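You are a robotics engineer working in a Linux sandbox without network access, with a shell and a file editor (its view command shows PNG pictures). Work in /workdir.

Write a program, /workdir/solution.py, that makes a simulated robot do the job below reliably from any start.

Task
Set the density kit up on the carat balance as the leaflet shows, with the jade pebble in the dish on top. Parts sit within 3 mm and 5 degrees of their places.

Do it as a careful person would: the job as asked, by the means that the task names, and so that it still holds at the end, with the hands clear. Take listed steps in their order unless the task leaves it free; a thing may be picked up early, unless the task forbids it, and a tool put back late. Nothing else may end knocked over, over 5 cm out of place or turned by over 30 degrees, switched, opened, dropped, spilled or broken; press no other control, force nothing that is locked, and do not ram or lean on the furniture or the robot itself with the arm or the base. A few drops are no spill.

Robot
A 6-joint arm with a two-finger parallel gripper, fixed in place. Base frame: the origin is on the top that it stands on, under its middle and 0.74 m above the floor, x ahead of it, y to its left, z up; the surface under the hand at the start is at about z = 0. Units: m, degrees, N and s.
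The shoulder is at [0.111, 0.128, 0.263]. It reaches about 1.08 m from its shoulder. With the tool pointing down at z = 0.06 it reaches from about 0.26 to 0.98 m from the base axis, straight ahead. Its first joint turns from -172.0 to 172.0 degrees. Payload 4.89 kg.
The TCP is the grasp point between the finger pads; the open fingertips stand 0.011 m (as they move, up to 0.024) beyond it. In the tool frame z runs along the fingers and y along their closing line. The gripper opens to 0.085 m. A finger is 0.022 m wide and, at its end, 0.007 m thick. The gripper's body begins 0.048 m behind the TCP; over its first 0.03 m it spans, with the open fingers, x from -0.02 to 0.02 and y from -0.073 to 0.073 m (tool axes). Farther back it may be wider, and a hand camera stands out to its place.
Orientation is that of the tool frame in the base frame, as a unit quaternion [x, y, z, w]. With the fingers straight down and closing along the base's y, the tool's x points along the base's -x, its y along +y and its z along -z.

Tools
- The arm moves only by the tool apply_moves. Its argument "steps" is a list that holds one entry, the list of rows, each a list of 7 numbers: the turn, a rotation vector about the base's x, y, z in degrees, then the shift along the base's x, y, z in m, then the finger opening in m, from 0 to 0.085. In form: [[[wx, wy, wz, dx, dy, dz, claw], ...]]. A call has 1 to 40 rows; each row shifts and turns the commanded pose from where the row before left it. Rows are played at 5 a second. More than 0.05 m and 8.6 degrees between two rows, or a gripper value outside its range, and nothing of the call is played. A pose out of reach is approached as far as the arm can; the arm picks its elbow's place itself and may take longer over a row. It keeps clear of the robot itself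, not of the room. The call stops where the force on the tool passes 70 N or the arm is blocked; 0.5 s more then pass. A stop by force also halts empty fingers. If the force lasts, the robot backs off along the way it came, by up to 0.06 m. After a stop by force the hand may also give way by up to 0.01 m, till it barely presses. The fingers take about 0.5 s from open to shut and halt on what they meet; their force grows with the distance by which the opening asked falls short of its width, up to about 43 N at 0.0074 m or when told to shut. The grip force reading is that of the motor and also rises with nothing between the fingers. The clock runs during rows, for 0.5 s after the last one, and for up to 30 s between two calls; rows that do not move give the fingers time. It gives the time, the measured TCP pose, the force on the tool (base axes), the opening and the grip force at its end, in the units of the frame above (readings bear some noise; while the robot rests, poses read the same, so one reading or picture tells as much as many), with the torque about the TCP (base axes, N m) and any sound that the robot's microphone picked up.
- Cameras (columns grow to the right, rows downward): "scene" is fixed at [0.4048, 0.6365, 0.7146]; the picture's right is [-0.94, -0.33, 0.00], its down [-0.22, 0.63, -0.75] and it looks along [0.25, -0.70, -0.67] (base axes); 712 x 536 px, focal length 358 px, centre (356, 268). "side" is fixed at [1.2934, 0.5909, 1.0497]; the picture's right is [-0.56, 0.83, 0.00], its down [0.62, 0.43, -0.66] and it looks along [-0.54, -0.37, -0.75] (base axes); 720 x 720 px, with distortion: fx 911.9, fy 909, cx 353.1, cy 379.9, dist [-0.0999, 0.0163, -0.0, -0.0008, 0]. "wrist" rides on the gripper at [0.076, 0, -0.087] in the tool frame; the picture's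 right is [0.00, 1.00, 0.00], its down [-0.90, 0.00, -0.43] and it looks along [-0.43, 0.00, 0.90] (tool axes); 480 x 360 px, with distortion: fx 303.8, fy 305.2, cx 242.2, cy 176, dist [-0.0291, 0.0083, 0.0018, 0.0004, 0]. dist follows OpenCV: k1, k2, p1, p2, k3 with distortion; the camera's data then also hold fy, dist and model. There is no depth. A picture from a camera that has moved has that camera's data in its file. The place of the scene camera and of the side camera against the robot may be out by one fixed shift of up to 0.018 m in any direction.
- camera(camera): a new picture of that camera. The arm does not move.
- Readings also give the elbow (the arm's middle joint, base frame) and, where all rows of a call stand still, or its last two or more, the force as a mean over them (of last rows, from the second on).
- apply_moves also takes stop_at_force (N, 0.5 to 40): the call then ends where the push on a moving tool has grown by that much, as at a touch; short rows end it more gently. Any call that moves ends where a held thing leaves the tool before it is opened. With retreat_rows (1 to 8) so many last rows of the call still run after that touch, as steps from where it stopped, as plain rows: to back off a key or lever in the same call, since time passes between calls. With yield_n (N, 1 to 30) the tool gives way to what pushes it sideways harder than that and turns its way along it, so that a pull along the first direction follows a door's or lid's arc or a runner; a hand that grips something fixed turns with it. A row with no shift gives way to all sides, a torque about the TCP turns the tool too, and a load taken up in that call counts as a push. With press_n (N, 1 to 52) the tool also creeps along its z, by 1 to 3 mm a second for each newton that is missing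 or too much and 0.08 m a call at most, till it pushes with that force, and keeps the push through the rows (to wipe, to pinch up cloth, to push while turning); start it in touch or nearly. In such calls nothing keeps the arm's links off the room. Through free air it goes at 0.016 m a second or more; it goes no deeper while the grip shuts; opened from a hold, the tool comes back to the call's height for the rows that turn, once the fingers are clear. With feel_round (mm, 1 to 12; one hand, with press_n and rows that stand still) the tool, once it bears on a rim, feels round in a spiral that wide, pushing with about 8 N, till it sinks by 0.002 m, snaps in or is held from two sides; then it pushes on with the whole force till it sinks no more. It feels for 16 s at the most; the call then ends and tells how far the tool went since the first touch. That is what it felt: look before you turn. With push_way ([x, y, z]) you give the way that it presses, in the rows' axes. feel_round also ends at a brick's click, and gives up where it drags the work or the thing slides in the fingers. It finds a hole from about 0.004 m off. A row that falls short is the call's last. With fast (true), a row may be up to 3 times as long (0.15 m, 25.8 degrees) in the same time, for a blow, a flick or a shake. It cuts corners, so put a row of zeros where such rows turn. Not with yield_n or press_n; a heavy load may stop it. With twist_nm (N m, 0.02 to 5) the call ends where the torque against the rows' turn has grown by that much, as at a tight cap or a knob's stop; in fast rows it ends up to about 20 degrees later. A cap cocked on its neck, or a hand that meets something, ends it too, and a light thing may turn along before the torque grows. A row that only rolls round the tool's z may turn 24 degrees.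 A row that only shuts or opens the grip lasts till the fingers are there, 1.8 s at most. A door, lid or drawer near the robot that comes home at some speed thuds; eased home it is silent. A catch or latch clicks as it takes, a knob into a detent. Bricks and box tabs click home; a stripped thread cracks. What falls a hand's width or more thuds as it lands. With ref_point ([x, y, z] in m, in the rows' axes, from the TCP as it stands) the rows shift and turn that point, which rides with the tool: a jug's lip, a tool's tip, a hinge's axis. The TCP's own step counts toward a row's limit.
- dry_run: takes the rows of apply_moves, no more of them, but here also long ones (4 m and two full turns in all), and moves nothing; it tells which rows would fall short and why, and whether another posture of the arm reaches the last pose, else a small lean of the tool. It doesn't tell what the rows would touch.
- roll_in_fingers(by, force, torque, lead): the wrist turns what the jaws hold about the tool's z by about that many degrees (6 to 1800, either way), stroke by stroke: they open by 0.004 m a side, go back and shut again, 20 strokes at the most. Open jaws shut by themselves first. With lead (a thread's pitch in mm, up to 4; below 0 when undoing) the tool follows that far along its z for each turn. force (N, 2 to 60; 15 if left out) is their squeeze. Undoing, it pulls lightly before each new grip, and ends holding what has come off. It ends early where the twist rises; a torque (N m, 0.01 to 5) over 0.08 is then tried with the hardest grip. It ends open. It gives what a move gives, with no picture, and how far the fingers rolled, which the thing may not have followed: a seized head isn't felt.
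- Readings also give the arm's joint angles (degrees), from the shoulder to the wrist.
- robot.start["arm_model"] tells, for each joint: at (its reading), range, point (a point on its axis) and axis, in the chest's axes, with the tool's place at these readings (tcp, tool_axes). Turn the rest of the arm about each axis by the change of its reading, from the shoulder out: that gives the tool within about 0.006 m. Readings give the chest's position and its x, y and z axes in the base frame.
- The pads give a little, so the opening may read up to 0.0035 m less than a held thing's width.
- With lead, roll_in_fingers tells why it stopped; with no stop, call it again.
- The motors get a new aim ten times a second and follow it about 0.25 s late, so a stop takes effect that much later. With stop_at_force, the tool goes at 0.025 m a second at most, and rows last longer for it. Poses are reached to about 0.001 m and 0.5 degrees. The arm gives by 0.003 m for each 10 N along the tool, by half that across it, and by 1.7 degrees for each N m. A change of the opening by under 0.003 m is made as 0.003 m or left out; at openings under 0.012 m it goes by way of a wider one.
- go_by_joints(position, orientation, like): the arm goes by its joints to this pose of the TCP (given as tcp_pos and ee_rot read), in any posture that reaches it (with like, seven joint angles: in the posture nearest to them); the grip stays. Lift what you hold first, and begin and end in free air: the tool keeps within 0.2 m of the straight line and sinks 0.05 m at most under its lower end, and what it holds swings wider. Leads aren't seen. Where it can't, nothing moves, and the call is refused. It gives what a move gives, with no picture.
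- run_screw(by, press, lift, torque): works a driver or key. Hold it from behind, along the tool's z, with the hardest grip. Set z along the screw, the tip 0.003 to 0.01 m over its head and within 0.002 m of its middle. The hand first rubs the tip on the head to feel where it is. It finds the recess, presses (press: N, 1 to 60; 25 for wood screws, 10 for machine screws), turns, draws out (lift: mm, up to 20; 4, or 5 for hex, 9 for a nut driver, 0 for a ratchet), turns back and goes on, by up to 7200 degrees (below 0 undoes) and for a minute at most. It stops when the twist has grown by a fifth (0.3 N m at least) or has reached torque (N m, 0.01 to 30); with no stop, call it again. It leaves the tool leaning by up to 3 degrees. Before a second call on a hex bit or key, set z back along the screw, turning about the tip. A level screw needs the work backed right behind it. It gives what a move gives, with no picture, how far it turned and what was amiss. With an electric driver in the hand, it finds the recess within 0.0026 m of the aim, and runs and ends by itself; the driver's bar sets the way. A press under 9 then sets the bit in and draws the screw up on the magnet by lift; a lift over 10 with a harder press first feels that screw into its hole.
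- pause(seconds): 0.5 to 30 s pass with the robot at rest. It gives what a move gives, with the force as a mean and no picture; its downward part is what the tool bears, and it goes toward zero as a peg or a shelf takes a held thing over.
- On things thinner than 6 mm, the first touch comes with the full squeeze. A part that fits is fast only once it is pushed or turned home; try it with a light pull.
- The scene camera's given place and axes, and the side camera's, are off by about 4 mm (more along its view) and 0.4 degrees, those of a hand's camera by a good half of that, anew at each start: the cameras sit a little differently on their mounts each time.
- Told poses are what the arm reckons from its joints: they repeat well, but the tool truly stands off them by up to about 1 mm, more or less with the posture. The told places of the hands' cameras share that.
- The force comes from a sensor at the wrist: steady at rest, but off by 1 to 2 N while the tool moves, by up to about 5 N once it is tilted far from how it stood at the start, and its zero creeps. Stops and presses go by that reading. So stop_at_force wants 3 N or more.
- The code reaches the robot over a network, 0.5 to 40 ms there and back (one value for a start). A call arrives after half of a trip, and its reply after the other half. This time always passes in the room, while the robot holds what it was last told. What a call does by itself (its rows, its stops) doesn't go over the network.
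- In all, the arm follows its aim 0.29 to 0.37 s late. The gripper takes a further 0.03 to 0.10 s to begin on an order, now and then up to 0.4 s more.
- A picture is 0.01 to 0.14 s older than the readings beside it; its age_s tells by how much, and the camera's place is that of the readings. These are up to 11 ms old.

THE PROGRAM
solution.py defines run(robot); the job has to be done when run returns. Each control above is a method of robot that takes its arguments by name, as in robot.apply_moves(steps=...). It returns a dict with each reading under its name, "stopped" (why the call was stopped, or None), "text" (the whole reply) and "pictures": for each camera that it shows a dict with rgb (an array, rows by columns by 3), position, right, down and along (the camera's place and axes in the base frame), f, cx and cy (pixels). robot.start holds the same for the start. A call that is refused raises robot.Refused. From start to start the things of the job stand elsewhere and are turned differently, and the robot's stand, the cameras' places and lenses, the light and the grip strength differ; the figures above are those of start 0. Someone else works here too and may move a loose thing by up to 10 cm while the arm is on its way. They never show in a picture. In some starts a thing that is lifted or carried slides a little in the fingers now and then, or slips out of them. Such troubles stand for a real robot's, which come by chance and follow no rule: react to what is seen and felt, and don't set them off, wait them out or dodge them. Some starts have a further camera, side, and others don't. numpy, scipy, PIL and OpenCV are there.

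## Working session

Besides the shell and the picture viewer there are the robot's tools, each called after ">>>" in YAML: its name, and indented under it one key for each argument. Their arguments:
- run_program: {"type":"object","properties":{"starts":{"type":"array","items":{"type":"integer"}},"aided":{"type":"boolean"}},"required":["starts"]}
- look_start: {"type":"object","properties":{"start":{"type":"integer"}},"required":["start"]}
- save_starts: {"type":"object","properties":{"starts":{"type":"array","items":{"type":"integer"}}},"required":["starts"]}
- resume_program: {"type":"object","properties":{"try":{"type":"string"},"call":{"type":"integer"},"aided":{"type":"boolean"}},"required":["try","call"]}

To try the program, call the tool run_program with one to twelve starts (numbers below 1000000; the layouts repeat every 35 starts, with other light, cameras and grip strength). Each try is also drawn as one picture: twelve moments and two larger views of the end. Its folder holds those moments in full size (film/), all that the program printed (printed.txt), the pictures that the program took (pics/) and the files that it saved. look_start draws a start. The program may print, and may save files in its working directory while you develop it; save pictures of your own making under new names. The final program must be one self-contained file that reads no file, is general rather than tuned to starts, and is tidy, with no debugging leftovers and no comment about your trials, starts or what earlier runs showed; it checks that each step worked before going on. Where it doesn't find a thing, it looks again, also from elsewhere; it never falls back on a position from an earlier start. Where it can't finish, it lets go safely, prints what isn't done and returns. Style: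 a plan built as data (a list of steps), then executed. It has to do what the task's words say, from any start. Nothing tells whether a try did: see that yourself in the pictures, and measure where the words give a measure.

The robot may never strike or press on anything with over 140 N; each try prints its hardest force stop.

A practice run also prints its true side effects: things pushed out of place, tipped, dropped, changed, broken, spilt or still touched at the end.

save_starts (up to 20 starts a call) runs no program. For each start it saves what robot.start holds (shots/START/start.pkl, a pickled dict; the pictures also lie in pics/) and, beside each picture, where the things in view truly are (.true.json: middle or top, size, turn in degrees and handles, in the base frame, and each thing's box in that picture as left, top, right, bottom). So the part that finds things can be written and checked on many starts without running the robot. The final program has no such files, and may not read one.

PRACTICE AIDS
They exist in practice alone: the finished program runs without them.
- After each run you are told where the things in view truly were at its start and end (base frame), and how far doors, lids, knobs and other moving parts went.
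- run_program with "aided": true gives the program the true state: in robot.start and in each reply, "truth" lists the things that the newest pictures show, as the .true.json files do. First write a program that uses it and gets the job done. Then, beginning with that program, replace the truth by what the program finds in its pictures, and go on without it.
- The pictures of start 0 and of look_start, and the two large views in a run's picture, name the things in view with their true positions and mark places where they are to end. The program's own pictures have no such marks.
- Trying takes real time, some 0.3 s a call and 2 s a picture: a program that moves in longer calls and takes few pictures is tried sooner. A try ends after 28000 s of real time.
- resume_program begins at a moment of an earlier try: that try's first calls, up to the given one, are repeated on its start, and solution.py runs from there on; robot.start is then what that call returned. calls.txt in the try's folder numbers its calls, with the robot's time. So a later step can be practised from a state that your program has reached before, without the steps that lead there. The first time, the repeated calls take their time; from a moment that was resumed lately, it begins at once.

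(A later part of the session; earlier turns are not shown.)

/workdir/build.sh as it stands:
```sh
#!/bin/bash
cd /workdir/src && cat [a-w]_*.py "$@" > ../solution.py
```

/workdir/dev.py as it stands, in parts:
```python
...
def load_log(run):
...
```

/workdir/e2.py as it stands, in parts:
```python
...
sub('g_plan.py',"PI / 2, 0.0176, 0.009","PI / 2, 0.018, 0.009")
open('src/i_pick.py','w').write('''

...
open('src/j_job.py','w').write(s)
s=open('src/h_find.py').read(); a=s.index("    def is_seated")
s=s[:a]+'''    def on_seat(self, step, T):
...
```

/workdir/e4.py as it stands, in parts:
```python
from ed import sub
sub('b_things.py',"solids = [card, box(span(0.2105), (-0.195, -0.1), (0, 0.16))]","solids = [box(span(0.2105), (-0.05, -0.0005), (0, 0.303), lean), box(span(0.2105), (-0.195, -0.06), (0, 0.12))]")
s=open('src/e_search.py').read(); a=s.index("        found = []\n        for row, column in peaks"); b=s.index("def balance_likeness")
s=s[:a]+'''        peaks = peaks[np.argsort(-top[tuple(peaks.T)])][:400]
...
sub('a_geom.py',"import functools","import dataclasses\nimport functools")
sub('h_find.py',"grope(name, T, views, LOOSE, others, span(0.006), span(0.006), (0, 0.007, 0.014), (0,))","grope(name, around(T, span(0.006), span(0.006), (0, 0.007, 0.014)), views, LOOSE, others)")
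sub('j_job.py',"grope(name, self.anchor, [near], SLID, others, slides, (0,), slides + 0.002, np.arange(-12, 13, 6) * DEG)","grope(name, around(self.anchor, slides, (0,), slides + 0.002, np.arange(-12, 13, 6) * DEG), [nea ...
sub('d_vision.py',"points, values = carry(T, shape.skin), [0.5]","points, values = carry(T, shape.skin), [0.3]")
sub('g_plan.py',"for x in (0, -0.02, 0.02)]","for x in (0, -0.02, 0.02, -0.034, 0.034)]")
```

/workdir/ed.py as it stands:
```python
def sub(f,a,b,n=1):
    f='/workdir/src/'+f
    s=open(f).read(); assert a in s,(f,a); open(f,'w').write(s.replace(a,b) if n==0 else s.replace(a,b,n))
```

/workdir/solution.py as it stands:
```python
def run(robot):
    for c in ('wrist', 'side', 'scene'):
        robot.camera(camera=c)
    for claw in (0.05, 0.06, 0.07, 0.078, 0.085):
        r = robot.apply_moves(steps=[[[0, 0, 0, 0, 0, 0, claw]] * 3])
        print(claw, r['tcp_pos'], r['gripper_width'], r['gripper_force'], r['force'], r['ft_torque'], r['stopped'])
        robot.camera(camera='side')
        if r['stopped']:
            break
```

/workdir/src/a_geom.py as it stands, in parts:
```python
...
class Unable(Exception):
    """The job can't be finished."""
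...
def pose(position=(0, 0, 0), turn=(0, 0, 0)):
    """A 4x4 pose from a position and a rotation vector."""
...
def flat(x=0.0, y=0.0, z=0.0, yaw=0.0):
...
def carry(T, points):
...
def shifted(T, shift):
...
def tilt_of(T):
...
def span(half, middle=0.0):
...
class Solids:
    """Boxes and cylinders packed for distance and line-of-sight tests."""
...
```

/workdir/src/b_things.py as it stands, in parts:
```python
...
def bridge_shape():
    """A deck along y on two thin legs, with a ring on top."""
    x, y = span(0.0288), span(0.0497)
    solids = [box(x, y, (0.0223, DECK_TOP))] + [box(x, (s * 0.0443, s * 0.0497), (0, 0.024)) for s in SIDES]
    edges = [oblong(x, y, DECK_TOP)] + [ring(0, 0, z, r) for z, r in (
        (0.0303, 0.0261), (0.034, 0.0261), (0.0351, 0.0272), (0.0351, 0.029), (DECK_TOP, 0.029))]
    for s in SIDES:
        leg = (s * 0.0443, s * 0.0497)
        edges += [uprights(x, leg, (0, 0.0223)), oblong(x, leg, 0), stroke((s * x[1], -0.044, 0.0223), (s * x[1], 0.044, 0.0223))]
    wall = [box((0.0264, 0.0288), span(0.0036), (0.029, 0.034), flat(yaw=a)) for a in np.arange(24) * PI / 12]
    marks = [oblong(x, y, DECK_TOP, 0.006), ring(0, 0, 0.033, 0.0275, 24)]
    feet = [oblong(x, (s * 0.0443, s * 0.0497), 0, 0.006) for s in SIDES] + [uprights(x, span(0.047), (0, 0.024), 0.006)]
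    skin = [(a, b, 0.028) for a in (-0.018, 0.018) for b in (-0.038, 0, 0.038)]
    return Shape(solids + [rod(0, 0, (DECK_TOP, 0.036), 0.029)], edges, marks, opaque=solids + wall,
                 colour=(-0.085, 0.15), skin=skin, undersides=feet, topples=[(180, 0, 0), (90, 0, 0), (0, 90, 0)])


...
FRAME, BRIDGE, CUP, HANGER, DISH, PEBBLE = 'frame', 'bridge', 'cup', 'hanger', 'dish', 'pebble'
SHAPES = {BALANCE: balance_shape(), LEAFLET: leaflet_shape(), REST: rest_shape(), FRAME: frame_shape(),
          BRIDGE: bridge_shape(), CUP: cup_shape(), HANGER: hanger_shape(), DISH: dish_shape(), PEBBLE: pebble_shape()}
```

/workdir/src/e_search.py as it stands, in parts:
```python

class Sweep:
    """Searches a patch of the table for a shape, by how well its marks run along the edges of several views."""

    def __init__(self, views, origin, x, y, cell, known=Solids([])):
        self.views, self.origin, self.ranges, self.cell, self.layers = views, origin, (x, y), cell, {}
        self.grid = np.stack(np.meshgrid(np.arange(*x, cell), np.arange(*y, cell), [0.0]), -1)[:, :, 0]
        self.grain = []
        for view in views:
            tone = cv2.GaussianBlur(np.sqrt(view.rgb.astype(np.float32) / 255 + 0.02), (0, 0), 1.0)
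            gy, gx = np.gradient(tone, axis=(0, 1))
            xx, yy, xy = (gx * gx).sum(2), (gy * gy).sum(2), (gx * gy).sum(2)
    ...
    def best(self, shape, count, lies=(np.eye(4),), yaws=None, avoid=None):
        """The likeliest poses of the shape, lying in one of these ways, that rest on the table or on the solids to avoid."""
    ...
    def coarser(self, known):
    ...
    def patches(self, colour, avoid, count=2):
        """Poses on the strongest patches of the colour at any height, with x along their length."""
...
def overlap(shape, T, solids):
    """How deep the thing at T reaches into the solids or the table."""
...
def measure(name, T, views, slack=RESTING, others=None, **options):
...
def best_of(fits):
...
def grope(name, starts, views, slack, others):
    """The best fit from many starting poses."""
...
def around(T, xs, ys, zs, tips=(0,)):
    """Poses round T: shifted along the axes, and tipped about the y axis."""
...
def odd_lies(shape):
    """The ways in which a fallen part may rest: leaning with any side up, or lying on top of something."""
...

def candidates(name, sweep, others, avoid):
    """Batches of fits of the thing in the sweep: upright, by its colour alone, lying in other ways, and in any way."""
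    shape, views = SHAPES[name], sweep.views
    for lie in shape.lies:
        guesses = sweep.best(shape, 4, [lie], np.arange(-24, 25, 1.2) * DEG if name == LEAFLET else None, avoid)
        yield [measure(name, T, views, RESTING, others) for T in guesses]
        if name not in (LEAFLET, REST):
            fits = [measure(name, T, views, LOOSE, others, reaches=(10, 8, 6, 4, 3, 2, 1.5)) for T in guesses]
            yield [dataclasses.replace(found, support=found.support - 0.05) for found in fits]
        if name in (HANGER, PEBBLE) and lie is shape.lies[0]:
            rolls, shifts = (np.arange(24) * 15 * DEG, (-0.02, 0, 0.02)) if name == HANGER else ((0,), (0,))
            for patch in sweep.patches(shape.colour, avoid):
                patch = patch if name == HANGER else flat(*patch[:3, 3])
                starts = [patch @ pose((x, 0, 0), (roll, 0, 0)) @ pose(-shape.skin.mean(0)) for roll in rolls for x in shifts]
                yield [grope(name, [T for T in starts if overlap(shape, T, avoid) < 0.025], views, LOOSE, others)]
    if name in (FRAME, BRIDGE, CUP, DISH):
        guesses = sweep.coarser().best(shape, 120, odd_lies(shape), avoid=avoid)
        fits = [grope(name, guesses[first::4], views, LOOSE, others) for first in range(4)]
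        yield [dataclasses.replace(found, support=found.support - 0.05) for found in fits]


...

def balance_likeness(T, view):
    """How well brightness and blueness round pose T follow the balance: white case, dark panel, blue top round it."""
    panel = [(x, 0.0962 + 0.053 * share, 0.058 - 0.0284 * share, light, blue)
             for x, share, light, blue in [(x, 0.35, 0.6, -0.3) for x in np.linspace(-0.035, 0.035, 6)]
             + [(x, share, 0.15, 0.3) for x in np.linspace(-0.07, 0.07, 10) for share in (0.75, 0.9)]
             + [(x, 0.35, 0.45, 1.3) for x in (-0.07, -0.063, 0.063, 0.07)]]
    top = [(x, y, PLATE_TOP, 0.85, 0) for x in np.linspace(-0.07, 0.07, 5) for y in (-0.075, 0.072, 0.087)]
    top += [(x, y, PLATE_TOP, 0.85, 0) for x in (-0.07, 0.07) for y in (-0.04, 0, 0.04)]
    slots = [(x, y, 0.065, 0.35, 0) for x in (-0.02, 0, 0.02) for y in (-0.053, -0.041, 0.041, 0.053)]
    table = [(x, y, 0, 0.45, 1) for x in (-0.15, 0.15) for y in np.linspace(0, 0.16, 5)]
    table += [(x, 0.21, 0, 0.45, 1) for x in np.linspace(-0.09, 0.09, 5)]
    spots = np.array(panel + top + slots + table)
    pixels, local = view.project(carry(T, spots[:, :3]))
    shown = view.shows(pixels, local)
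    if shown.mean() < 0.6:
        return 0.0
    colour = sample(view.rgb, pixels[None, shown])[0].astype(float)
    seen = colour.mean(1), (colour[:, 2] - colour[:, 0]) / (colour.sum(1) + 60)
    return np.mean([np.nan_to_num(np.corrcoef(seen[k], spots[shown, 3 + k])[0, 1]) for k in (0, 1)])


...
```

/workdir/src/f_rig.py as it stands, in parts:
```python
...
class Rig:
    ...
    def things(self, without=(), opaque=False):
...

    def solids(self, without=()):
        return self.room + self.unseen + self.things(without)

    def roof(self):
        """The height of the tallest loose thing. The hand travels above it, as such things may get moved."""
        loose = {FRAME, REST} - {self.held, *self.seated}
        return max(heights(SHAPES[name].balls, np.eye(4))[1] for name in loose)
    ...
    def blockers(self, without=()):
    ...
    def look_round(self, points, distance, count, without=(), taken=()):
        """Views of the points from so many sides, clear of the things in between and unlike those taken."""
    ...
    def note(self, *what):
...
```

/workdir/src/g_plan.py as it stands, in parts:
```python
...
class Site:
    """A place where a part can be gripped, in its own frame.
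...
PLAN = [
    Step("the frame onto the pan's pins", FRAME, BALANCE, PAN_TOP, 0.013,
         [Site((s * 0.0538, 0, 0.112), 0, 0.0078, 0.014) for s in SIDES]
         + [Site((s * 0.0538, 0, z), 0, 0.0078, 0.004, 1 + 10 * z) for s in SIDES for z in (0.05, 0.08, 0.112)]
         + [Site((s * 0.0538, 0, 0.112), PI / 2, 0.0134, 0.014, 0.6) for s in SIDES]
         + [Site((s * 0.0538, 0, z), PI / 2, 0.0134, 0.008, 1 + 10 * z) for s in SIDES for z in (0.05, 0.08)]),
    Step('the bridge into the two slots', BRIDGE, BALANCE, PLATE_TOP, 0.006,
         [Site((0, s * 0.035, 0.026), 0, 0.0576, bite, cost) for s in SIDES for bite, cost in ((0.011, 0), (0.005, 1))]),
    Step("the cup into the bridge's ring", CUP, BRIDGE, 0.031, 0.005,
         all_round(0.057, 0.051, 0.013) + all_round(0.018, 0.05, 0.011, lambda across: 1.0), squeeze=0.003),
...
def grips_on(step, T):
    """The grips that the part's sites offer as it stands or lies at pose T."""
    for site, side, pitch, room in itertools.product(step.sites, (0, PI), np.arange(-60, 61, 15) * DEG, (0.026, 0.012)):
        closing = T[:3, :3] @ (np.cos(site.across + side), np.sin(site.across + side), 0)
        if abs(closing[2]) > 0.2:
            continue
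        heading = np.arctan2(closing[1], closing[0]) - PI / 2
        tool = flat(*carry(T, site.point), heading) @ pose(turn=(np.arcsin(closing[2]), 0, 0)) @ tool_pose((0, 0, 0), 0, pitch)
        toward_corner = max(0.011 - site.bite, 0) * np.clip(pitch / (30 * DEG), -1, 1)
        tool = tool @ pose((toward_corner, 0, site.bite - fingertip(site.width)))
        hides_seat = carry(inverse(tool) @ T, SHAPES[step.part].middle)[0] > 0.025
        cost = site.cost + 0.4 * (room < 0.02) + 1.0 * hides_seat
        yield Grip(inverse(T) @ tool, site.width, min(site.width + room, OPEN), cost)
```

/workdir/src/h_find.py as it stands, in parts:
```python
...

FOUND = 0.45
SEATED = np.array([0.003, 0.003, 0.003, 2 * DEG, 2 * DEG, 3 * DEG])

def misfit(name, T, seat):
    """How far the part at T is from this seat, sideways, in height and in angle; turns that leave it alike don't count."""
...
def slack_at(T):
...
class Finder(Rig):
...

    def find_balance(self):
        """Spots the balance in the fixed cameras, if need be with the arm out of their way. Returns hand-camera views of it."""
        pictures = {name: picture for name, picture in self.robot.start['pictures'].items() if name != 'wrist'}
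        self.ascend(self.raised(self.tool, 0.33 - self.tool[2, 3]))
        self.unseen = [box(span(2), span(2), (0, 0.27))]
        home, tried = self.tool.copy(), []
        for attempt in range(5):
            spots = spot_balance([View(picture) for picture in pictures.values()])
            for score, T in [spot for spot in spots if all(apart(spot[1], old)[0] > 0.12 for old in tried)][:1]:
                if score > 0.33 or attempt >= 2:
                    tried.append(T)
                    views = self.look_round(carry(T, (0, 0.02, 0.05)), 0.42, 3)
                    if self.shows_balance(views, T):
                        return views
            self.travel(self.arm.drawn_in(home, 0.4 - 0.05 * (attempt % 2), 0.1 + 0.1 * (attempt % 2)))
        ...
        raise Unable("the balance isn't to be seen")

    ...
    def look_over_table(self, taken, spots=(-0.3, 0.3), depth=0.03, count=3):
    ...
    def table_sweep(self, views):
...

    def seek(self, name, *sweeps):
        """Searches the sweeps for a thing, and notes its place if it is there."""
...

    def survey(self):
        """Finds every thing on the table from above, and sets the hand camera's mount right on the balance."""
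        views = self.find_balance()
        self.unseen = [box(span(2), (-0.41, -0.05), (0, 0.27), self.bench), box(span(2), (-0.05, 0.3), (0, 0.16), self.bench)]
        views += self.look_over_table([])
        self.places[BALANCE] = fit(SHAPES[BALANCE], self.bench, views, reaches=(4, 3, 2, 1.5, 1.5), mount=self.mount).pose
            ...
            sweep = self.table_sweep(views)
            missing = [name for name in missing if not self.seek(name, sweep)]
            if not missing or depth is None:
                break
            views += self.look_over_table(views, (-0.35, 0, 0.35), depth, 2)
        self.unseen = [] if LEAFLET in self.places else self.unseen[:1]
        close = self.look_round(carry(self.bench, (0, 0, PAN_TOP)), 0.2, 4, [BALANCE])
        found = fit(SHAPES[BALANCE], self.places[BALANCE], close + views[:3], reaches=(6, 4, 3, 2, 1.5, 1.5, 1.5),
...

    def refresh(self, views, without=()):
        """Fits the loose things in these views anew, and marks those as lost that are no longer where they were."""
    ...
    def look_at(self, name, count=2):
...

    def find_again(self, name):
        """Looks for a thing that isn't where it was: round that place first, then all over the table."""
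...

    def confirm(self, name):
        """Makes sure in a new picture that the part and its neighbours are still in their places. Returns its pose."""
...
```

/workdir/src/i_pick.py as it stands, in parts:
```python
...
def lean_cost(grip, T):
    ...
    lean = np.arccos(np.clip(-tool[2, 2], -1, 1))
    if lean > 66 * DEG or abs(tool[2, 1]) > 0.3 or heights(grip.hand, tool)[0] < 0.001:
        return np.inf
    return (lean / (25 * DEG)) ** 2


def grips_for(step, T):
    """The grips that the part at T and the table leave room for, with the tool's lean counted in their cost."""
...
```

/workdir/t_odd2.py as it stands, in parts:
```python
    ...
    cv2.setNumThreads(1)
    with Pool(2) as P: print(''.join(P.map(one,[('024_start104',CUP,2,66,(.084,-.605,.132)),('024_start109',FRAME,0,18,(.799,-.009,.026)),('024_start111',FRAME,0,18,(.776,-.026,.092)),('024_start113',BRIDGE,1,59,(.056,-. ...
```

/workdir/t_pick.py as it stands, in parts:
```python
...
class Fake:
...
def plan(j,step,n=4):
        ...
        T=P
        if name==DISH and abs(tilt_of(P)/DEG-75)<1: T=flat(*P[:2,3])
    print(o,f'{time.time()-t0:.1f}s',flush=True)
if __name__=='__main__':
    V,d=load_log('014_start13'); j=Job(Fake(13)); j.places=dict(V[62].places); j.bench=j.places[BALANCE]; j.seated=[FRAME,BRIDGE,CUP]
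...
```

```bash
cd /workdir && python - <<'E'
from ed import sub
s=open('src/e_search.py').read()
a=s.index('def candidates('); b=s.index('def balance_likeness')
s=s[:a]+'''def doubted(fits):
    return [dataclasses.replace(found, support=found.support - 0.05) for found in fits]


def usual_fits(name, sweep, others, avoid):
    """Batches of fits of the thing in the sweep: upright, by its colour alone, and lying on the table."""
    shape, views = SHAPES[name], sweep.views
    for lie in shape.lies:
        guesses = sweep.best(shape, 4, [lie], np.arange(-24, 25, 1.2) * DEG if name == LEAFLET else None, avoid)
        yield [measure(name, T, views, RESTING, others) for T in guesses]
        if name not in (LEAFLET, REST):
            yield doubted(measure(name, T, views, LOOSE, others, reaches=(10, 8, 6, 4, 3, 2, 1.5)) for T in guesses)
        if name in (HANGER, PEBBLE) and lie is shape.lies[0]:
            rolls, shifts = (np.arange(24) * 15 * DEG, (-0.02, 0, 0.02)) if name == HANGER else ((0,), (0,))
            for patch in sweep.patches(shape.colour, avoid):
                patch = patch if name == HANGER else flat(*patch[:3, 3])
                starts = [patch @ pose((x, 0, 0), (roll, 0, 0)) @ pose(-shape.skin.mean(0)) for roll in rolls for x in shifts]
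                yield [grope(name, [T for T in starts if overlap(shape, T, avoid) < 0.025], views, LOOSE, others)]


def odd_fits(name, sweep, others, avoid):
    """A batch of fits of a part that leans on something or lies on top of it."""
    if name in (FRAME, BRIDGE, CUP, DISH):
        guesses = sweep.coarser(others).best(SHAPES[name], 150, odd_lies(SHAPES[name]), avoid=avoid)
        yield doubted(grope(name, guesses[first::5], sweep.views, LOOSE, others) for first in range(5))


def search(name, sweeps, others, avoid, thorough=False):
    """Fits of the thing anywhere in the sweeps that rest on the table or on the solids to avoid, the best first."""
    stages = itertools.zip_longest(*(usual_fits(name, sweep, others, avoid) for sweep in sweeps), fillvalue=())
    fits = []
    for batch in itertools.chain(itertools.chain.from_iterable(stages), odd_fits(name, sweeps[0], others, avoid) if thorough else ()):
        fits += [found for found in batch if -0.012 < overlap(SHAPES[name], found.pose, avoid) < 0.008]
        if best_of(fits).merit > SURE:
            break
    return sorted(fits, key=lambda found: -found.merit)


'''+s[b:]
s=s.replace('\n\nclass Sweep:','\n\nDOUBTFUL, FOUND, SURE = 0.36, 0.45, 0.6\n\n\nclass Sweep:',1)
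open('src/e_search.py','w').write(s)
sub('h_find.py','FOUND = 0.45\n','')
s=open('src/h_find.py').read()
a=s.index('    def seek('); b=s.index('    def survey(')
s=s[:a]+'''    def sight(self, name, sweeps, thorough=False):
        """Fits of a thing in the sweeps, the best first."""
        vague = [name, *self.lost]
        fits = search(name, sweeps, self.blockers(vague), Solids(STAND + self.things(vague)), thorough)
        self.note('seek', name, best_of(fits))
        return fits

'''+s[b:]
s=s.replace('''            missing = [name for name in missing if not self.seek(name, sweep)]
''','''            for name in missing:
                if (found := best_of(self.sight(name, [sweep]))).merit >= FOUND:
                    self.places[name] = found.pose
            missing = [name for name in missing if name not in self.places]
''')
a=s.index('    def find_again('); b=s.index('    def confirm(')
s=s[:a]+'''    def examine(self, name):
        """Measures a thing from close by, and its neighbours with it. False if it isn't there."""
        T = self.places[name]
        views, others = self.look_at(name, 2 if slack_at(T) is RESTING else 4), self.blockers([name, *self.lost])
        found = measure(name, T, views, slack_at(T), others, reaches=(10, 6, 4, 3, 2, 1.5, 1.5))
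        if found.merit < SURE and slack_at(T) is LOOSE and name != PEBBLE:
            found = best_of([found, grope(name, around(T, span(0.006), span(0.006), (-0.005, 0.002, 0.009)), views, LOOSE, others)])
        self.note('locate', name, found)
        if found.merit >= FOUND:
            self.places[name] = found.pose
            self.refresh(views, [name])
        return found.merit >= FOUND

    def sweeps_for(self, name):
        """Takes pictures round the thing's last place, then all over the table, and gives sweeps of the table and the balance."""
        def top(views):
            return Sweep(views, self.places[BALANCE] @ flat(z=PLATE_TOP), span(0.15), span(0.15), 0.004)

        if name in self.places:
            centre = carry(self.places[name], SHAPES[name].middle) * (1, 1, 0)
            views = self.look_round(centre + 0.03 * UP, 0.38, 4, [name])
            self.refresh(views, [name])
            yield Sweep(views, shifted(self.bench, centre - self.bench[:3, 3]), span(0.26), span(0.26), 0.004), top(views)
        views = []
        for depth in (0.03, 0.15, -0.1):
            views += self.look_over_table(views, (-0.33, 0, 0.33), depth, 2)
            self.refresh(views, [name])
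            yield self.table_sweep(views), top(views)

    def find_again(self, name):
        """Looks for a thing that isn't where it was, and checks what may be it from close by. False if it isn't found."""
        self.lost.discard(name)
        tried = []
        for count, sweeps in enumerate(self.sweeps_for(name), 1):
            for found in self.sight(name, sweeps, thorough=True):
                if found.merit > DOUBTFUL and len(tried) < 2 * count and all(misfit(name, found.pose, T)[0] > 0.008 for T in tried):
                    tried.append(found.pose)
                    self.places[name] = found.pose
                    if found.merit >= FOUND if name == LEAFLET else self.examine(name):
                        return True
        self.places.pop(name, None)
        return False

    def locate(self, name):
        """Measures a part that isn't seated from close by, and finds the things again that have gone from their places."""
        if not (name in self.places and name not in self.lost and self.examine(name) or self.find_again(name)):
            raise Unable(f"the {name} isn't to be seen")
        for other in sorted(self.lost):
            self.find_again(other)

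'''+s[b:]
open('src/h_find.py','w').write(s)
E
cat > t_odd.py <<'E'
from t_pick import *
from multiprocessing import Pool
def one(a):
    run,name,k,a0,p=a
    V,d=load_log(run); j=Job(Fake(int(run[9:]))); j.places=dict(V[a0].places); j.bench=j.places[BALANCE]; j.seated=[s.part for s in PLAN[:k]]
    views=V[a0:a0+4]; t0=time.time()
    centre=carry(j.places[name],SHAPES[name].middle)*(1,1,0)
    near=Sweep(views,shifted(j.bench,centre-j.bench[:3,3]),span(.26),span(.26),.004); top=Sweep(views,j.bench@flat(z=PLATE_TOP),span(.15),span(.15),.004)
    j.refresh(views,[name])
    F=j.sight(name,[near,top],True)
    return f'{run} lost {j.lost} {time.time()-t0:.0f}s '+' | '.join(f'{f.merit:.2f} e{np.linalg.norm(carry(f.pose,SHAPES[name].middle)-p)*1000:.0f} t{tilt_of(f.pose)/DEG:.0f}' for f in F[:7])
if __name__=='__main__':
    cv2.setNumThreads(1)
    with Pool(2) as P: print('\n'.join(P.map(one,[('024_start104',CUP,2,66,(.084,-.605,.132)),('024_start109',FRAME,0,18,(.799,-.009,.026)),('024_start111',FRAME,0,18,(.776,-.026,.092)),('024_start113',BRIDGE,1,59,(.056,-.906,.018))],1)))
E
OMP_NUM_THREADS=1 python t_odd.py
```

```text
024_start104 lost set() 12s 0.43 e8 t2 | 0.43 e7 t2 | 0.41 e7 t2 | 0.38 e134 t93 | 0.37 e132 t93 | 0.34 e142 t88 | 0.30 e86 t89
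024_start109 lost set() 39s 0.50 e11 t90 | 0.45 e23 t91 | 0.43 e11 t87 | 0.42 e15 t91 | 0.39 e20 t93 | 0.36 e17 t96 | 0.33 e58 t95
024_start111 lost set() 39s 0.62 e1 t33 | 0.34 e146 t93 | 0.32 e145 t92 | 0.30 e155 t93 | 0.29 e200 t93 | 0.28 e171 t90 | 0.28 e239 t0
024_start113 lost {'cup'} 1s 0.61 e1 t0 | 0.19 e77 t0 | 0.14 e54 t0 | 0.13 e75 t0
```

```bash
cd /workdir && python - <<'E'
from ed import sub
sub('g_plan.py','if abs(closing[2]) > 0.2:','if abs(closing[2]) > 0.62:')
sub('i_pick.py','''abs(tool[2, 1]) > 0.3 or''','''abs(tool[2, 1]) > 0.65 or''')
sub('i_pick.py','''    return (lean / (25 * DEG)) ** 2
''','''    return (lean / (25 * DEG)) ** 2 + 20 * tool[2, 1] ** 2
''')
sub('h_find.py','''        self.unseen = [box(span(2), (-0.41, -0.05), (0, 0.27), self.bench), box(span(2), (-0.05, 0.3), (0, 0.16), self.bench)]
''','''        self.unseen = [box(span(2), (-0.41, -0.05), (0, 0.27), self.bench), box(span(2), (-0.05, 0.3), (0, 0.16), self.bench)]
''')
sub('h_find.py','''        self.unseen = [] if LEAFLET in self.places else self.unseen[:1]
''','''        self.unseen = []
''')
sub('h_find.py','''    def find_balance(self):''','''    def solids(self, without=()):
        """While the tall leaflet isn't found, the strip of the table behind the balance is kept clear of."""
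        strip = BALANCE in self.places and LEAFLET not in self.places
        return super().solids(without) + [box(span(2), (-0.41, -0.14), (0, 0.27), self.bench)] * strip

    def find_balance(self):''')
E
(OMP_NUM_THREADS=1 timeout 560 python t_pick.py > /tmp/pick.txt 2>&1 &) ; cat t_lie.py; OMP_NUM_THREADS=1 timeout 500 python t_lie.py 2>&1 | tail; sleep 60; cat /tmp/pick.txt
```

```text
from t_pick import *
for run,name,k,rng in [('021_start47',CUP,2,[(56,60),(60,66),(66,72)]),('021_start38',FRAME,0,[(18,22),(22,28),(28,34)])]:
    V,d=load_log(run); j=Job(Fake(int(run[9:])%35)); j.places=dict(V[rng[0][0]].places); j.bench=j.places[BALANCE]; j.seated=[s.part for s in PLAN[:k]]
    j.note=lambda w,n,f:print(w,n,f'{f.merit:.2f} s{f.support:.2f} n{f.seen:.1f}',carry(f.pose,SHAPES[n].middle).round(3),f.pose[:3,2].round(2),f'{time.time()-t0:.0f}s')
    for a,b in rng:
        t0=time.time(); j.seek(name,j.table_sweep(V[a:b]))
    plan(j,PLAN[k])
    if name==CUP:
        j.places[CUP]=flat(.8,.05)@SHAPES[CUP].laid(pose(turn=(PI,0,0))); plan(j,PLAN[k])
Traceback (most recent call last):
  File "/workdir/t_lie.py", line 6, in <module>
    t0=time.time(); j.seek(name,j.table_sweep(V[a:b]))
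                    ^^^^^^
AttributeError: 'Job' object has no attribute 'seek'
hanger tilt 94 |w0.006 z0.062 lean 30>29 t94 [0.3  0.11] |w0.006 z0.076 lean 45>50 t0 [0.27 0.08] |w0.018 z0.108 lean 15>15 seat 8.8s
pebble tilt 0 |w0.024 z0.028 lean 15>1 seat 1.8s
frame tilt 0 |w0.0078 z0.123 lean 0>0 seat 0.3s
frame tilt 0 |w0.0078 z0.123 lean 0>0 seat 0.3s
frame tilt 93 |w0.0078 z0.059 lean 45>48 seat 0.1s
frame tilt 93 |w0.0078 z0.059 lean 45>48 seat 0.1s
frame tilt 90 |w0.0134 z0.120 lean 45>45 seat 0.1s
frame tilt 90 |w0.0134 z0.120 lean 45>45 seat 0.1s
bridge tilt 0 |w0.0576 z0.035 lean 0>0 seat 0.2s
bridge tilt 0 |w0.0576 z0.035 lean 0>0 seat 0.2s
bridge tilt 180 |w0.0576 z0.011 lean 45>45 t90 [0.4  0.07] |w0.0576 z0.032 lean 45>45 seat 1.8s
bridge tilt 180 |w0.0576 z0.011 lean 45>45 t90 [0.38 0.1 ] |w0.0576 z0.032 lean 45>45 seat 1.9s
bridge tilt 90 |w0.0576 z0.032 lean 45>45 seat 0.1s
bridge tilt 90 |w0.0576 z0.032 lean 45>45 seat 0.1s
bridge tilt 90 NONE 0.0s
bridge tilt 90 NONE 0.0s
cup tilt 0 |w0.051 z0.065 lean 0>1 seat 0.8s
cup tilt 0 |w0.051 z0.065 lean 0>1 seat 0.8s
cup tilt 90 |w0.051 z0.061 lean 30>60 seat 1.8s
cup tilt 90 |w0.051 z0.063 lean 45>44 seat 2.6s
hanger tilt 0 |w0.018 z0.109 lean 0>0 seat 0.2s
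hanger tilt 0 |w0.018 z0.109 lean 0>0 seat 0.2s
hanger tilt 94 |w0.006 z0.072 lean 30>64 t0 [0.36 0.08] |w0.018 z0.109 lean 0>0 seat 1.0s
hanger tilt 94 |w0.006 z0.076 lean 45>50 t0 [0.36 0.08] |w0.018 z0.109 lean 0>0 seat 3.0s
hanger tilt 62 |w0.018 z0.105 lean 30>32 seat 0.1s
hanger tilt 62 |w0.018 z0.105 lean 30>32 seat 0.1s
dish tilt 0 |w0.0458 z0.030 lean 0>0 seat 0.6s
dish tilt 0 |w0.0458 z0.030 lean 0>0 seat 0.6s
dish tilt 180 |w0.026 z-0.013 lean 60>45 t75 [0.38 0.09] |w0.0458 z0.030 lean 0>0 seat 4.2s
dish tilt 180 |w0.026 z-0.013 lean 60>45 t75 [0.38 0.09] |w0.0458 z0.030 lean 0>0 seat 4.2s
dish tilt 53 |w0.0458 z0.028 lean 30>23 seat 0.2s
dish tilt 53 |w0.0458 z0.028 lean 30>23 seat 0.2s
pebble tilt 0 |w0.024 z0.028 lean 0>1 seat 2.1s
pebble tilt 0 |w0.024 z0.028 lean 0>1 seat 2.4s
```

```bash
cd /workdir && python - <<'E'
from ed import sub
sub('g_plan.py','''for s in SIDES for bite, cost in ((0.011, 0), (0.005, 1))]),''','''for s in SIDES for bite, cost in ((0.011, 0), (0.005, 1))]
         + [Site((x, s * 0.047, 0.01), PI / 2, 0.0054, 0.004, 3.0) for x in span(0.025) for s in SIDES]),''')
E
cat > t_b.py <<'E'
from t_pick import *
V,d=load_log('014_start1'); j=Job(Fake(1)); base=dict(V[74].places); j.bench=base[BALANCE]
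k=1; step=PLAN[1]
for yaw in (0.3,1.9,3.5):
    j.places={n:T for n,T in base.items() if n in (BALANCE,LEAFLET,REST,FRAME)}; j.seated=[FRAME]
    j.places[BRIDGE]=flat(.38,.08,0,yaw)@SHAPES[BRIDGE].lies[3]
    print(len(grips_for(step,j.places[BRIDGE])),len([g for g in grips_for(step,flat(.38,.08)) if g.width<.01]))
    plan(j,step)
E
OMP_NUM_THREADS=1 python t_b.py
```

```text
64 0
bridge tilt 90 |w0.0054 z0.012 lean 15>15 t90 [ 0.79 -0.06] |w0.0054 z0.012 lean 15>15 t90 [ 0.79 -0.06] |w0.0054 z0.012 lean 15>15 t90 [ 0.79 -0.06] |w0.0054 z0.012 lean 15>15 t90 [ 0.79 -0.06] 64.3s
64 0
bridge tilt 90 |w0.0054 z0.012 lean 15>15 t90 [ 0.81 -0.08] |w0.0054 z0.012 lean 15>15 t90 [ 0.81 -0.08] |w0.0054 z0.012 lean 15>15 t90 [ 0.81 -0.08] |w0.0054 z0.012 lean 15>15 t90 [ 0.81 -0.08] 62.6s
64 0
bridge tilt 90 |w0.0054 z0.012 lean 15>15 t90 [0.83 0.03] |w0.0054 z0.012 lean 15>15 t90 [0.83 0.03] |w0.0054 z0.012 lean 15>15 t90 [0.83 0.03] |w0.0054 z0.012 lean 15>15 t90 [0.83 0.03] 62.4s
```

```bash
cd /workdir && python - <<'E'
from ed import sub
sub('b_things.py','''topples=[(180, 0, 0), (90, 0, 0), (0, 90, 0)])''','''topples=[(180, 0, 0), (90, 0, 0), (0, 90, 0)], tips=[(0, 35, 0)])''')
s=open('t_pick.py').read().replace("if name==DISH and abs(tilt_of(P)/DEG-75)<1","if any(abs(tilt_of(P)-tilt_of(t))<.01 for t in SHAPES[name].tips)")
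open('t_pick.py','w').write(s)
E
OMP_NUM_THREADS=1 python t_b.py
```

```text
64 0
bridge tilt 90 |w0.0054 z0.014 lean 30>25 t35 [0.35 0.09] |w0.0576 z0.035 lean 0>0 seat 2.8s
64 0
bridge tilt 90 |w0.0054 z0.014 lean 30>25 t35 [0.38 0.06] |w0.0576 z0.035 lean 0>0 seat 4.3s
64 0
bridge tilt 90 |w0.0054 z0.012 lean 15>40 t35 [0.39 0.1 ] |w0.0576 z0.035 lean 0>0 seat 2.8s
```

```bash
cd /workdir && cp -r src old/src_d && ./build.sh x_debug.py && python -c "import ast;ast.parse(open('solution.py').read())"
```

```text
(no output)
```

>>> run_program:
  starts: [3,4,6,7,8,12,16,18,20,21,22,23]

```text
start 3: the program ran to its end; ended at 575 s after 268 calls; force stops 0; side effects: none; picture: runs/027_start3/film.png
truly, at the start (base frame, m): weighing frame middle [0.783, -0.136, 0.072], turned -177.0 degrees; beaker bridge middle [0.82, 0.02, 0.018], turned 43.0 degrees; density cup middle [0.964, -0.176, 0.035], turned 126.0 degrees; basket hanger middle [0.414, -0.169, 0.053], turned 116.0 degrees; weighing dish middle [0.448, 0.027, 0.011], turned 87.0 degrees; jade pebble middle [0.433, 0.107, 0.008], turned 174.0 degrees; hanger rest middle [0.371, -0.084, 0.056], turned 171.0 degrees; carat balance middle [0.6, -0.033, 0.04], turned 180.0 degrees
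truly, at the end (base frame, m): weighing frame middle [0.6, -0.065, 0.138], turned -180.0 degrees; beaker bridge middle [0.601, -0.065, 0.08], turned 0.0 degrees; density cup middle [0.601, -0.065, 0.128], turned 129.0 degrees; basket hanger middle [0.6, -0.065, 0.162], turned 180.0 degrees; weighing dish middle [0.6, -0.065, 0.218], turned 86.0 degrees; jade pebble middle [0.599, -0.065, 0.228], turned 170.0 degrees; carat balance middle [0.6, -0.033, 0.04], turned 180.0 degrees; leaflet middle [0.527, -0.359, 0.133], turned -179.0 degrees; hanger rest middle [0.371, -0.084, 0.056], turned 171.0 degrees
The density kit is set up, with the pebble in the dish.

start 4: the program ran to its end; ended at 572 s after 252 calls; force stops 0; side effects: none; picture: runs/027_start4/film.png
truly, at the start (base frame, m): weighing frame middle [0.845, -0.087, 0.072], turned -167.0 degrees; beaker bridge middle [0.785, 0.01, 0.018], turned 109.0 degrees; density cup middle [0.894, 0.11, 0.035], turned -98.0 degrees; basket hanger middle [0.326, -0.18, 0.053], turned -20.0 degrees; weighing dish middle [0.31, 0.127, 0.011], turned -142.0 degrees; jade pebble middle [0.352, 0.034, 0.008], turned -127.0 degrees; carat balance middle [0.6, -0.033, 0.04], turned 180.0 degrees
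truly, at the end (base frame, m): weighing frame middle [0.6, -0.065, 0.138], turned 180.0 degrees; beaker bridge middle [0.6, -0.065, 0.08], turned -180.0 degrees; density cup middle [0.6, -0.065, 0.128], turned -122.0 degrees; basket hanger middle [0.601, -0.066, 0.162], turned 0.0 degrees; weighing dish middle [0.6, -0.066, 0.218], turned -166.0 degrees; jade pebble middle [0.601, -0.067, 0.228], turned -102.0 degrees; carat balance middle [0.6, -0.033, 0.04], turned -180.0 degrees; hanger rest middle [0.303, -0.097, 0.056], turned -155.0 degrees; leaflet middle [0.703, -0.321, 0.133], turned -164.0 degrees
The density kit is set up, with the pebble in the dish.

start 6: the program ran to its end; ended at 666 s after 316 calls; force stops 0; side effects: none; picture: runs/027_start6/film.png
truly, at the start (base frame, m): weighing frame middle [0.788, -0.056, 0.072], turned -161.0 degrees; beaker bridge middle [0.799, 0.11, 0.018], turned -123.0 degrees; density cup middle [0.927, 0.106, 0.035], turned 57.0 degrees; basket hanger middle [0.386, -0.011, 0.053], turned -163.0 degrees; weighing dish middle [0.431, 0.024, 0.011], turned 7.0 degrees; jade pebble middle [0.314, 0.189, 0.008], turned -171.0 degrees; hanger rest middle [0.39, -0.075, 0.056], turned 178.0 degrees; sample bag middle [0.155, -0.337, 0.01], turned 174.0 degrees; leaflet middle [0.676, -0.277, 0.133], turned -180.0 degrees
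truly, at the end (base frame, m): weighing frame middle [0.6, -0.014, 0.138], turned 180.0 degrees; beaker bridge middle [0.599, -0.015, 0.08], turned 180.0 degrees; density cup middle [0.599, -0.015, 0.128], turned 42.0 degrees; basket hanger middle [0.601, -0.014, 0.162], turned 180.0 degrees; weighing dish middle [0.601, -0.014, 0.218], turned 19.0 degrees; jade pebble middle [0.601, -0.015, 0.228], turned 159.0 degrees; carat balance middle [0.6, 0.017, 0.04], turned 180.0 degrees; hanger rest middle [0.39, -0.075, 0.056], turned 178.0 degrees; leaflet middle [0.676, -0.277, 0.133], turned -180.0 degrees
[33|94] event bridge not in: 0.0005 0.0039 0.4
the cup can't be seen in the same place any more; trying again
The density kit is set up, with the pebble in the dish.

start 7: the simulator could not run this start; take another

start 8: the program ran to its end; ended at 736 s after 317 calls; force stops 0; side effects: none; picture: runs/027_start8/film.png
truly, at the start (base frame, m): weighing frame middle [0.214, -0.808, 0.072], turned 97.0 degrees; beaker bridge middle [0.01, -0.911, 0.018], turned -87.0 degrees; density cup middle [0.126, -0.89, 0.035], turned 170.0 degrees; basket hanger middle [0.141, -0.425, 0.053], turned -176.0 degrees; weighing dish middle [0.336, -0.241, 0.011], turned 5.0 degrees; jade pebble middle [0.356, -0.355, 0.008], turned 157.0 degrees; carat balance middle [0.167, -0.55, 0.04], turned 90.0 degrees; hanger rest middle [0.105, -0.33, 0.056], turned 90.0 degrees; leaflet middle [-0.119, -0.492, 0.133], turned 92.0 degrees
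truly, at the end (base frame, m): weighing frame middle [0.135, -0.55, 0.138], turned 91.0 degrees; beaker bridge middle [0.135, -0.55, 0.08], turned -90.0 degrees; density cup middle [0.135, -0.55, 0.128], turned 167.0 degrees; basket hanger middle [0.135, -0.55, 0.162], turned -89.0 degrees; weighing dish middle [0.135, -0.55, 0.218], turned -30.0 degrees; jade pebble middle [0.135, -0.548, 0.228], turned -179.0 degrees; carat balance middle [0.167, -0.55, 0.04], turned 90.0 degrees; leaflet middle [-0.119, -0.492, 0.133], turned 92.0 degrees; hanger rest middle [0.105, -0.33, 0.056], turned 90.0 degrees
the bridge can't be seen in the same place any more; trying again
The density kit is set up, with the pebble in the dish.

start 12: the program ran to its end; ended at 1283 s after 537 calls; force stops 0; side effects: none; picture: runs/027_start12/film.png
truly, at the start (base frame, m): weighing frame middle [0.731, -0.031, 0.072], turned -159.0 degrees; beaker bridge middle [0.762, 0.095, 0.018], turned 157.0 degrees; density cup middle [0.885, 0.146, 0.035], turned -91.0 degrees; basket hanger middle [0.261, 0.113, 0.053], turned -104.0 degrees; weighing dish middle [0.539, 0.202, 0.011], turned 95.0 degrees; jade pebble middle [0.203, 0.145, 0.008], turned -116.0 degrees; leaflet middle [0.672, -0.28, 0.133], turned -174.0 degrees; carat balance middle [0.55, 0.017, 0.04], turned 180.0 degrees; hanger rest middle [0.337, 0.071, 0.056], turned -147.0 degrees; sample bag middle [0.105, -0.337, 0.01], turned 174.0 degrees
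truly, at the end (base frame, m): weighing frame middle [0.55, -0.015, 0.138], turned 180.0 degrees; beaker bridge middle [0.551, -0.015, 0.08], turned 0.0 degrees; density cup middle [0.55, -0.015, 0.128], turned -125.0 degrees; basket hanger middle [0.55, -0.015, 0.162], turned 180.0 degrees; weighing dish middle [0.55, -0.015, 0.218], turned 60.0 degrees; jade pebble middle [0.55, -0.015, 0.228], turned -156.0 degrees; carat balance middle [0.55, 0.017, 0.04], turned -180.0 degrees; hanger rest middle [0.337, 0.071, 0.056], turned -147.0 degrees; leaflet middle [0.672, -0.28, 0.133], turned -174.0 degrees
[33|89] event bridge not in: 0.0008 0.0045 0.3
[35|98] event bridge not in: 0.0007 0.0043 0.9
[37|105] event bridge not in: 0.0006 0.0052 0.1
[39|111] event bridge not in: 0.0008 0.0052 0.2
[41|123] event bridge not in: 0.0004 0.0053 0.1
[43|131] event bridge not in: 0.0013 0.0038 0.3
[45|138] event bridge not in: 0.0013 0.0051 0.2
[47|145] event bridge not in: 0.0013 0.0040 0.2
[49|153] event bridge not in: 0.0011 0.0036 0.7
[51|161] event bridge not in: 0.0015 0.0055 0.3
the bridge doesn't go onto its seat; trying again
the arm stopped short of its aim (stopped in row 6: the held thing left the tool; the commanded pose is now the measured one); trying again
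[62|200] event bridge slipped [ 0.756 -0.058  0.189]
the arm stopped short of its aim (stopped in row 6: the held thing left the tool; the commanded pose is now the measured one); trying again
[73|231] event bridge slipped [ 0.775 -0.115  0.067]
the arm stopped short of its aim (stopped in row 15: the held thing left the tool; the commanded pose is now the measured one); trying again
[96|302] event cup slipped [0.884 0.147 0.136]
[107|325] event cup at [ 0.  6. 63.] w0.051 o0.077 lean 45 cost 3.2 regrasp 0
[115|362] event cup felt open=True 0.0008
The density kit is set up, with the pebble in the dish.

start 16: the program ran to its end; ended at 658 s after 302 calls; force stops 0; side effects: none; picture: runs/027_start16/film.png
truly, at the start (base frame, m): weighing frame middle [0.604, -0.53, 0.072], turned 161.0 degrees; beaker bridge middle [0.665, -0.449, 0.018], turned -127.0 degrees; density cup middle [0.545, -0.614, 0.035], turned 129.0 degrees; basket hanger middle [0.31, -0.135, 0.053], turned 140.0 degrees; weighing dish middle [0.42, -0.176, 0.011], turned -49.0 degrees; jade pebble middle [0.384, -0.119, 0.008], turned 135.0 degrees; leaflet middle [0.254, -0.527, 0.133], turned 139.0 degrees; hanger rest middle [0.308, -0.23, 0.056], turned 135.0 degrees; sample bag middle [-0.058, -0.277, 0.01], turned 129.0 degrees
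truly, at the end (base frame, m): weighing frame middle [0.485, -0.364, 0.138], turned 135.0 degrees; beaker bridge middle [0.485, -0.364, 0.08], turned -45.0 degrees; density cup middle [0.485, -0.363, 0.128], turned 142.0 degrees; basket hanger middle [0.485, -0.364, 0.162], turned 135.0 degrees; weighing dish middle [0.485, -0.364, 0.218], turned -58.0 degrees; jade pebble middle [0.484, -0.363, 0.228], turned 110.0 degrees; carat balance middle [0.507, -0.341, 0.04], turned 135.0 degrees; hanger rest middle [0.308, -0.23, 0.056], turned 135.0 degrees; leaflet middle [0.254, -0.527, 0.133], turned 139.0 degrees
[33|95] event bridge not in: 0.0006 0.0053 0.2
[35|102] event bridge not in: 0.0010 0.0031 1.1
[37|110] event bridge not in: 0.0004 0.0048 0.3
The density kit is set up, with the pebble in the dish.

start 18: the program ran to its end; ended at 555 s after 249 calls; force stops 0; side effects: none; picture: runs/027_start18/film.png
truly, at the start (base frame, m): weighing frame middle [0.72, -0.001, 0.072], turned 169.0 degrees; beaker bridge middle [0.815, 0.239, 0.018], turned -148.0 degrees; density cup middle [0.792, 0.095, 0.035], turned 67.0 degrees; basket hanger middle [0.329, 0.268, 0.053], turned -4.0 degrees; weighing dish middle [0.704, 0.298, 0.011], turned -126.0 degrees; jade pebble middle [0.299, 0.256, 0.008], turned -142.0 degrees; leaflet middle [0.652, -0.185, 0.133], turned -169.0 degrees; carat balance middle [0.55, 0.117, 0.04], turned 180.0 degrees; hanger rest middle [0.33, 0.055, 0.056], turned 180.0 degrees
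truly, at the end (base frame, m): weighing frame middle [0.55, 0.085, 0.138], turned 180.0 degrees; beaker bridge middle [0.55, 0.085, 0.08], turned 180.0 degrees; density cup middle [0.551, 0.085, 0.128], turned 58.0 degrees; basket hanger middle [0.551, 0.085, 0.162], turned 0.0 degrees; weighing dish middle [0.551, 0.085, 0.218], turned -152.0 degrees; jade pebble middle [0.551, 0.084, 0.228], turned -179.0 degrees; carat balance middle [0.55, 0.118, 0.04], turned 180.0 degrees; leaflet middle [0.652, -0.185, 0.133], turned -169.0 degrees; hanger rest middle [0.33, 0.055, 0.056], turned 180.0 degrees
The density kit is set up, with the pebble in the dish.

start 20: the program ran to its end; ended at 625 s after 297 calls; force stops 0; side effects: none; picture: runs/027_start20/film.png
truly, at the start (base frame, m): weighing frame middle [0.633, -0.475, 0.072], turned 123.0 degrees; beaker bridge middle [0.767, -0.432, 0.018], turned 86.0 degrees; density cup middle [0.569, -0.588, 0.035], turned 178.0 degrees; basket hanger middle [0.416, -0.164, 0.053], turned 91.0 degrees; weighing dish middle [0.409, -0.005, 0.011], turned -52.0 degrees; jade pebble middle [0.365, -0.086, 0.008], turned 147.0 degrees; carat balance middle [0.507, -0.341, 0.04], turned 135.0 degrees; hanger rest middle [0.31, -0.19, 0.056], turned 138.0 degrees; leaflet middle [0.312, -0.591, 0.133], turned 128.0 degrees
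truly, at the end (base frame, m): weighing frame middle [0.484, -0.364, 0.138], turned 135.0 degrees; beaker bridge middle [0.485, -0.364, 0.08], turned 135.0 degrees; density cup middle [0.485, -0.364, 0.128], turned -171.0 degrees; basket hanger middle [0.484, -0.364, 0.162], turned 135.0 degrees; weighing dish middle [0.483, -0.364, 0.218], turned -85.0 degrees; jade pebble middle [0.482, -0.364, 0.228], turned 128.0 degrees; carat balance middle [0.507, -0.341, 0.04], turned 135.0 degrees; leaflet middle [0.312, -0.591, 0.133], turned 128.0 degrees; hanger rest middle [0.31, -0.19, 0.056], turned 138.0 degrees
The density kit is set up, with the pebble in the dish.

start 21: the program ran to its end; ended at 604 s after 272 calls; force stops 0; side effects: none; picture: runs/027_start21/film.png
truly, at the start (base frame, m): weighing frame middle [0.825, 0.032, 0.072], turned 157.0 degrees; beaker bridge middle [0.821, 0.141, 0.018], turned -43.0 degrees; density cup middle [0.908, -0.064, 0.035], turned -31.0 degrees; basket hanger middle [0.344, 0.169, 0.053], turned -111.0 degrees; weighing dish middle [0.314, -0.189, 0.011], turned -179.0 degrees; jade pebble middle [0.23, 0.121, 0.008], turned -137.0 degrees; leaflet middle [0.614, -0.277, 0.133], turned 171.0 degrees; carat balance middle [0.55, 0.017, 0.04], turned 180.0 degrees; hanger rest middle [0.33, -0.045, 0.056], turned 180.0 degrees
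truly, at the end (base frame, m): weighing frame middle [0.55, -0.015, 0.138], turned 180.0 degrees; beaker bridge middle [0.551, -0.015, 0.08], turned 0.0 degrees; density cup middle [0.551, -0.015, 0.128], turned -29.0 degrees; basket hanger middle [0.55, -0.015, 0.162], turned -180.0 degrees; weighing dish middle [0.55, -0.015, 0.218], turned -134.0 degrees; jade pebble middle [0.55, -0.014, 0.228], turned -177.0 degrees; carat balance middle [0.55, 0.018, 0.04], turned 180.0 degrees; hanger rest middle [0.33, -0.045, 0.056], turned 180.0 degrees; leaflet middle [0.614, -0.277, 0.133], turned 171.0 degrees
The density kit is set up, with the pebble in the dish.

start 22: the program ran to its end; ended at 886 s after 348 calls; force stops 0; side effects: none; picture: runs/027_start22/film.png
truly, at the start (base frame, m): weighing frame middle [0.745, -0.014, 0.072], turned -165.0 degrees; beaker bridge middle [0.699, 0.169, 0.018], turned 173.0 degrees; density cup middle [0.873, 0.045, 0.035], turned 67.0 degrees; basket hanger middle [0.312, 0.107, 0.053], turned 48.0 degrees; weighing dish middle [0.485, 0.245, 0.011], turned -152.0 degrees; jade pebble middle [0.223, 0.239, 0.008], turned -161.0 degrees; carat balance middle [0.5, 0.067, 0.04], turned 180.0 degrees
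truly, at the end (base frame, m): weighing frame middle [0.5, 0.035, 0.138], turned -180.0 degrees; beaker bridge middle [0.5, 0.035, 0.08], turned 0.0 degrees; density cup middle [0.499, 0.034, 0.128], turned 63.0 degrees; basket hanger middle [0.498, 0.035, 0.175], turned -7.0 degrees; weighing dish middle [0.485, 0.245, 0.011], turned -152.0 degrees; jade pebble middle [0.223, 0.239, 0.008], turned -161.0 degrees; hanger rest middle [0.28, 0.005, 0.056], turned 180.0 degrees; leaflet middle [0.503, -0.264, 0.133], turned -176.0 degrees; carat balance middle [0.5, 0.068, 0.04], turned -180.0 degrees; sample bag middle [0.055, -0.287, 0.01], turned 174.0 degrees
the bridge can't be seen in the same place any more; trying again
the arm stopped short of its aim (stopped in row 10: the held thing left the tool; the commanded pose is now the measured one); trying again
[40|107] event bridge slipped [0.619 0.166 0.24 ]
[51|130] event bridge at [ 0. 41. 11.] w0.0576 o0.084 lean 45 cost 4.2 regrasp 90
the bridge has slid so far that the hand has no room; trying again
the arm stopped short of its aim (stopped in row 12: the held thing left the tool; the commanded pose is now the measured one); trying again
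[100|294] event hanger slipped [0.501 0.035 0.18 ]
Stopped: the hanger isn't to be seen.
Not done: put the hanger onto the frame's pins.
Not done: put the dish onto the hanger's pin.
Not done: put the pebble into the dish.

start 23: the program ran to its end; ended at 695 s after 319 calls; force stops 0; side effects: none; picture: runs/027_start23/film.png
truly, at the start (base frame, m): weighing frame middle [0.138, 0.354, 0.072], turned 119.0 degrees; beaker bridge middle [0.285, 0.388, 0.018], turned 6.0 degrees; density cup middle [0.338, 0.211, 0.035], turned -24.0 degrees; basket hanger middle [0.213, 0.775, 0.053], turned -78.0 degrees; weighing dish middle [0.234, 0.907, 0.011], turned -111.0 degrees; jade pebble middle [0.263, 0.818, 0.008], turned 92.0 degrees
truly, at the end (base frame, m): weighing frame middle [0.136, 0.55, 0.138], turned 90.0 degrees; beaker bridge middle [0.135, 0.55, 0.08], turned 90.0 degrees; density cup middle [0.135, 0.55, 0.128], turned 32.0 degrees; basket hanger middle [0.136, 0.551, 0.162], turned -90.0 degrees; weighing dish middle [0.135, 0.551, 0.218], turned -116.0 degrees; jade pebble middle [0.136, 0.553, 0.228], turned 149.0 degrees; carat balance middle [0.168, 0.55, 0.04], turned 90.0 degrees; leaflet middle [-0.115, 0.481, 0.133], turned 99.0 degrees; hanger rest middle [0.105, 0.77, 0.056], turned 90.0 degrees
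the arm stopped short of its aim (stopped in row 15: the held thing left the tool; the commanded pose is now the measured one); trying again
[16|43] event frame slipped [0.137 0.354 0.136]
The density kit is set up, with the pebble in the dish.
```

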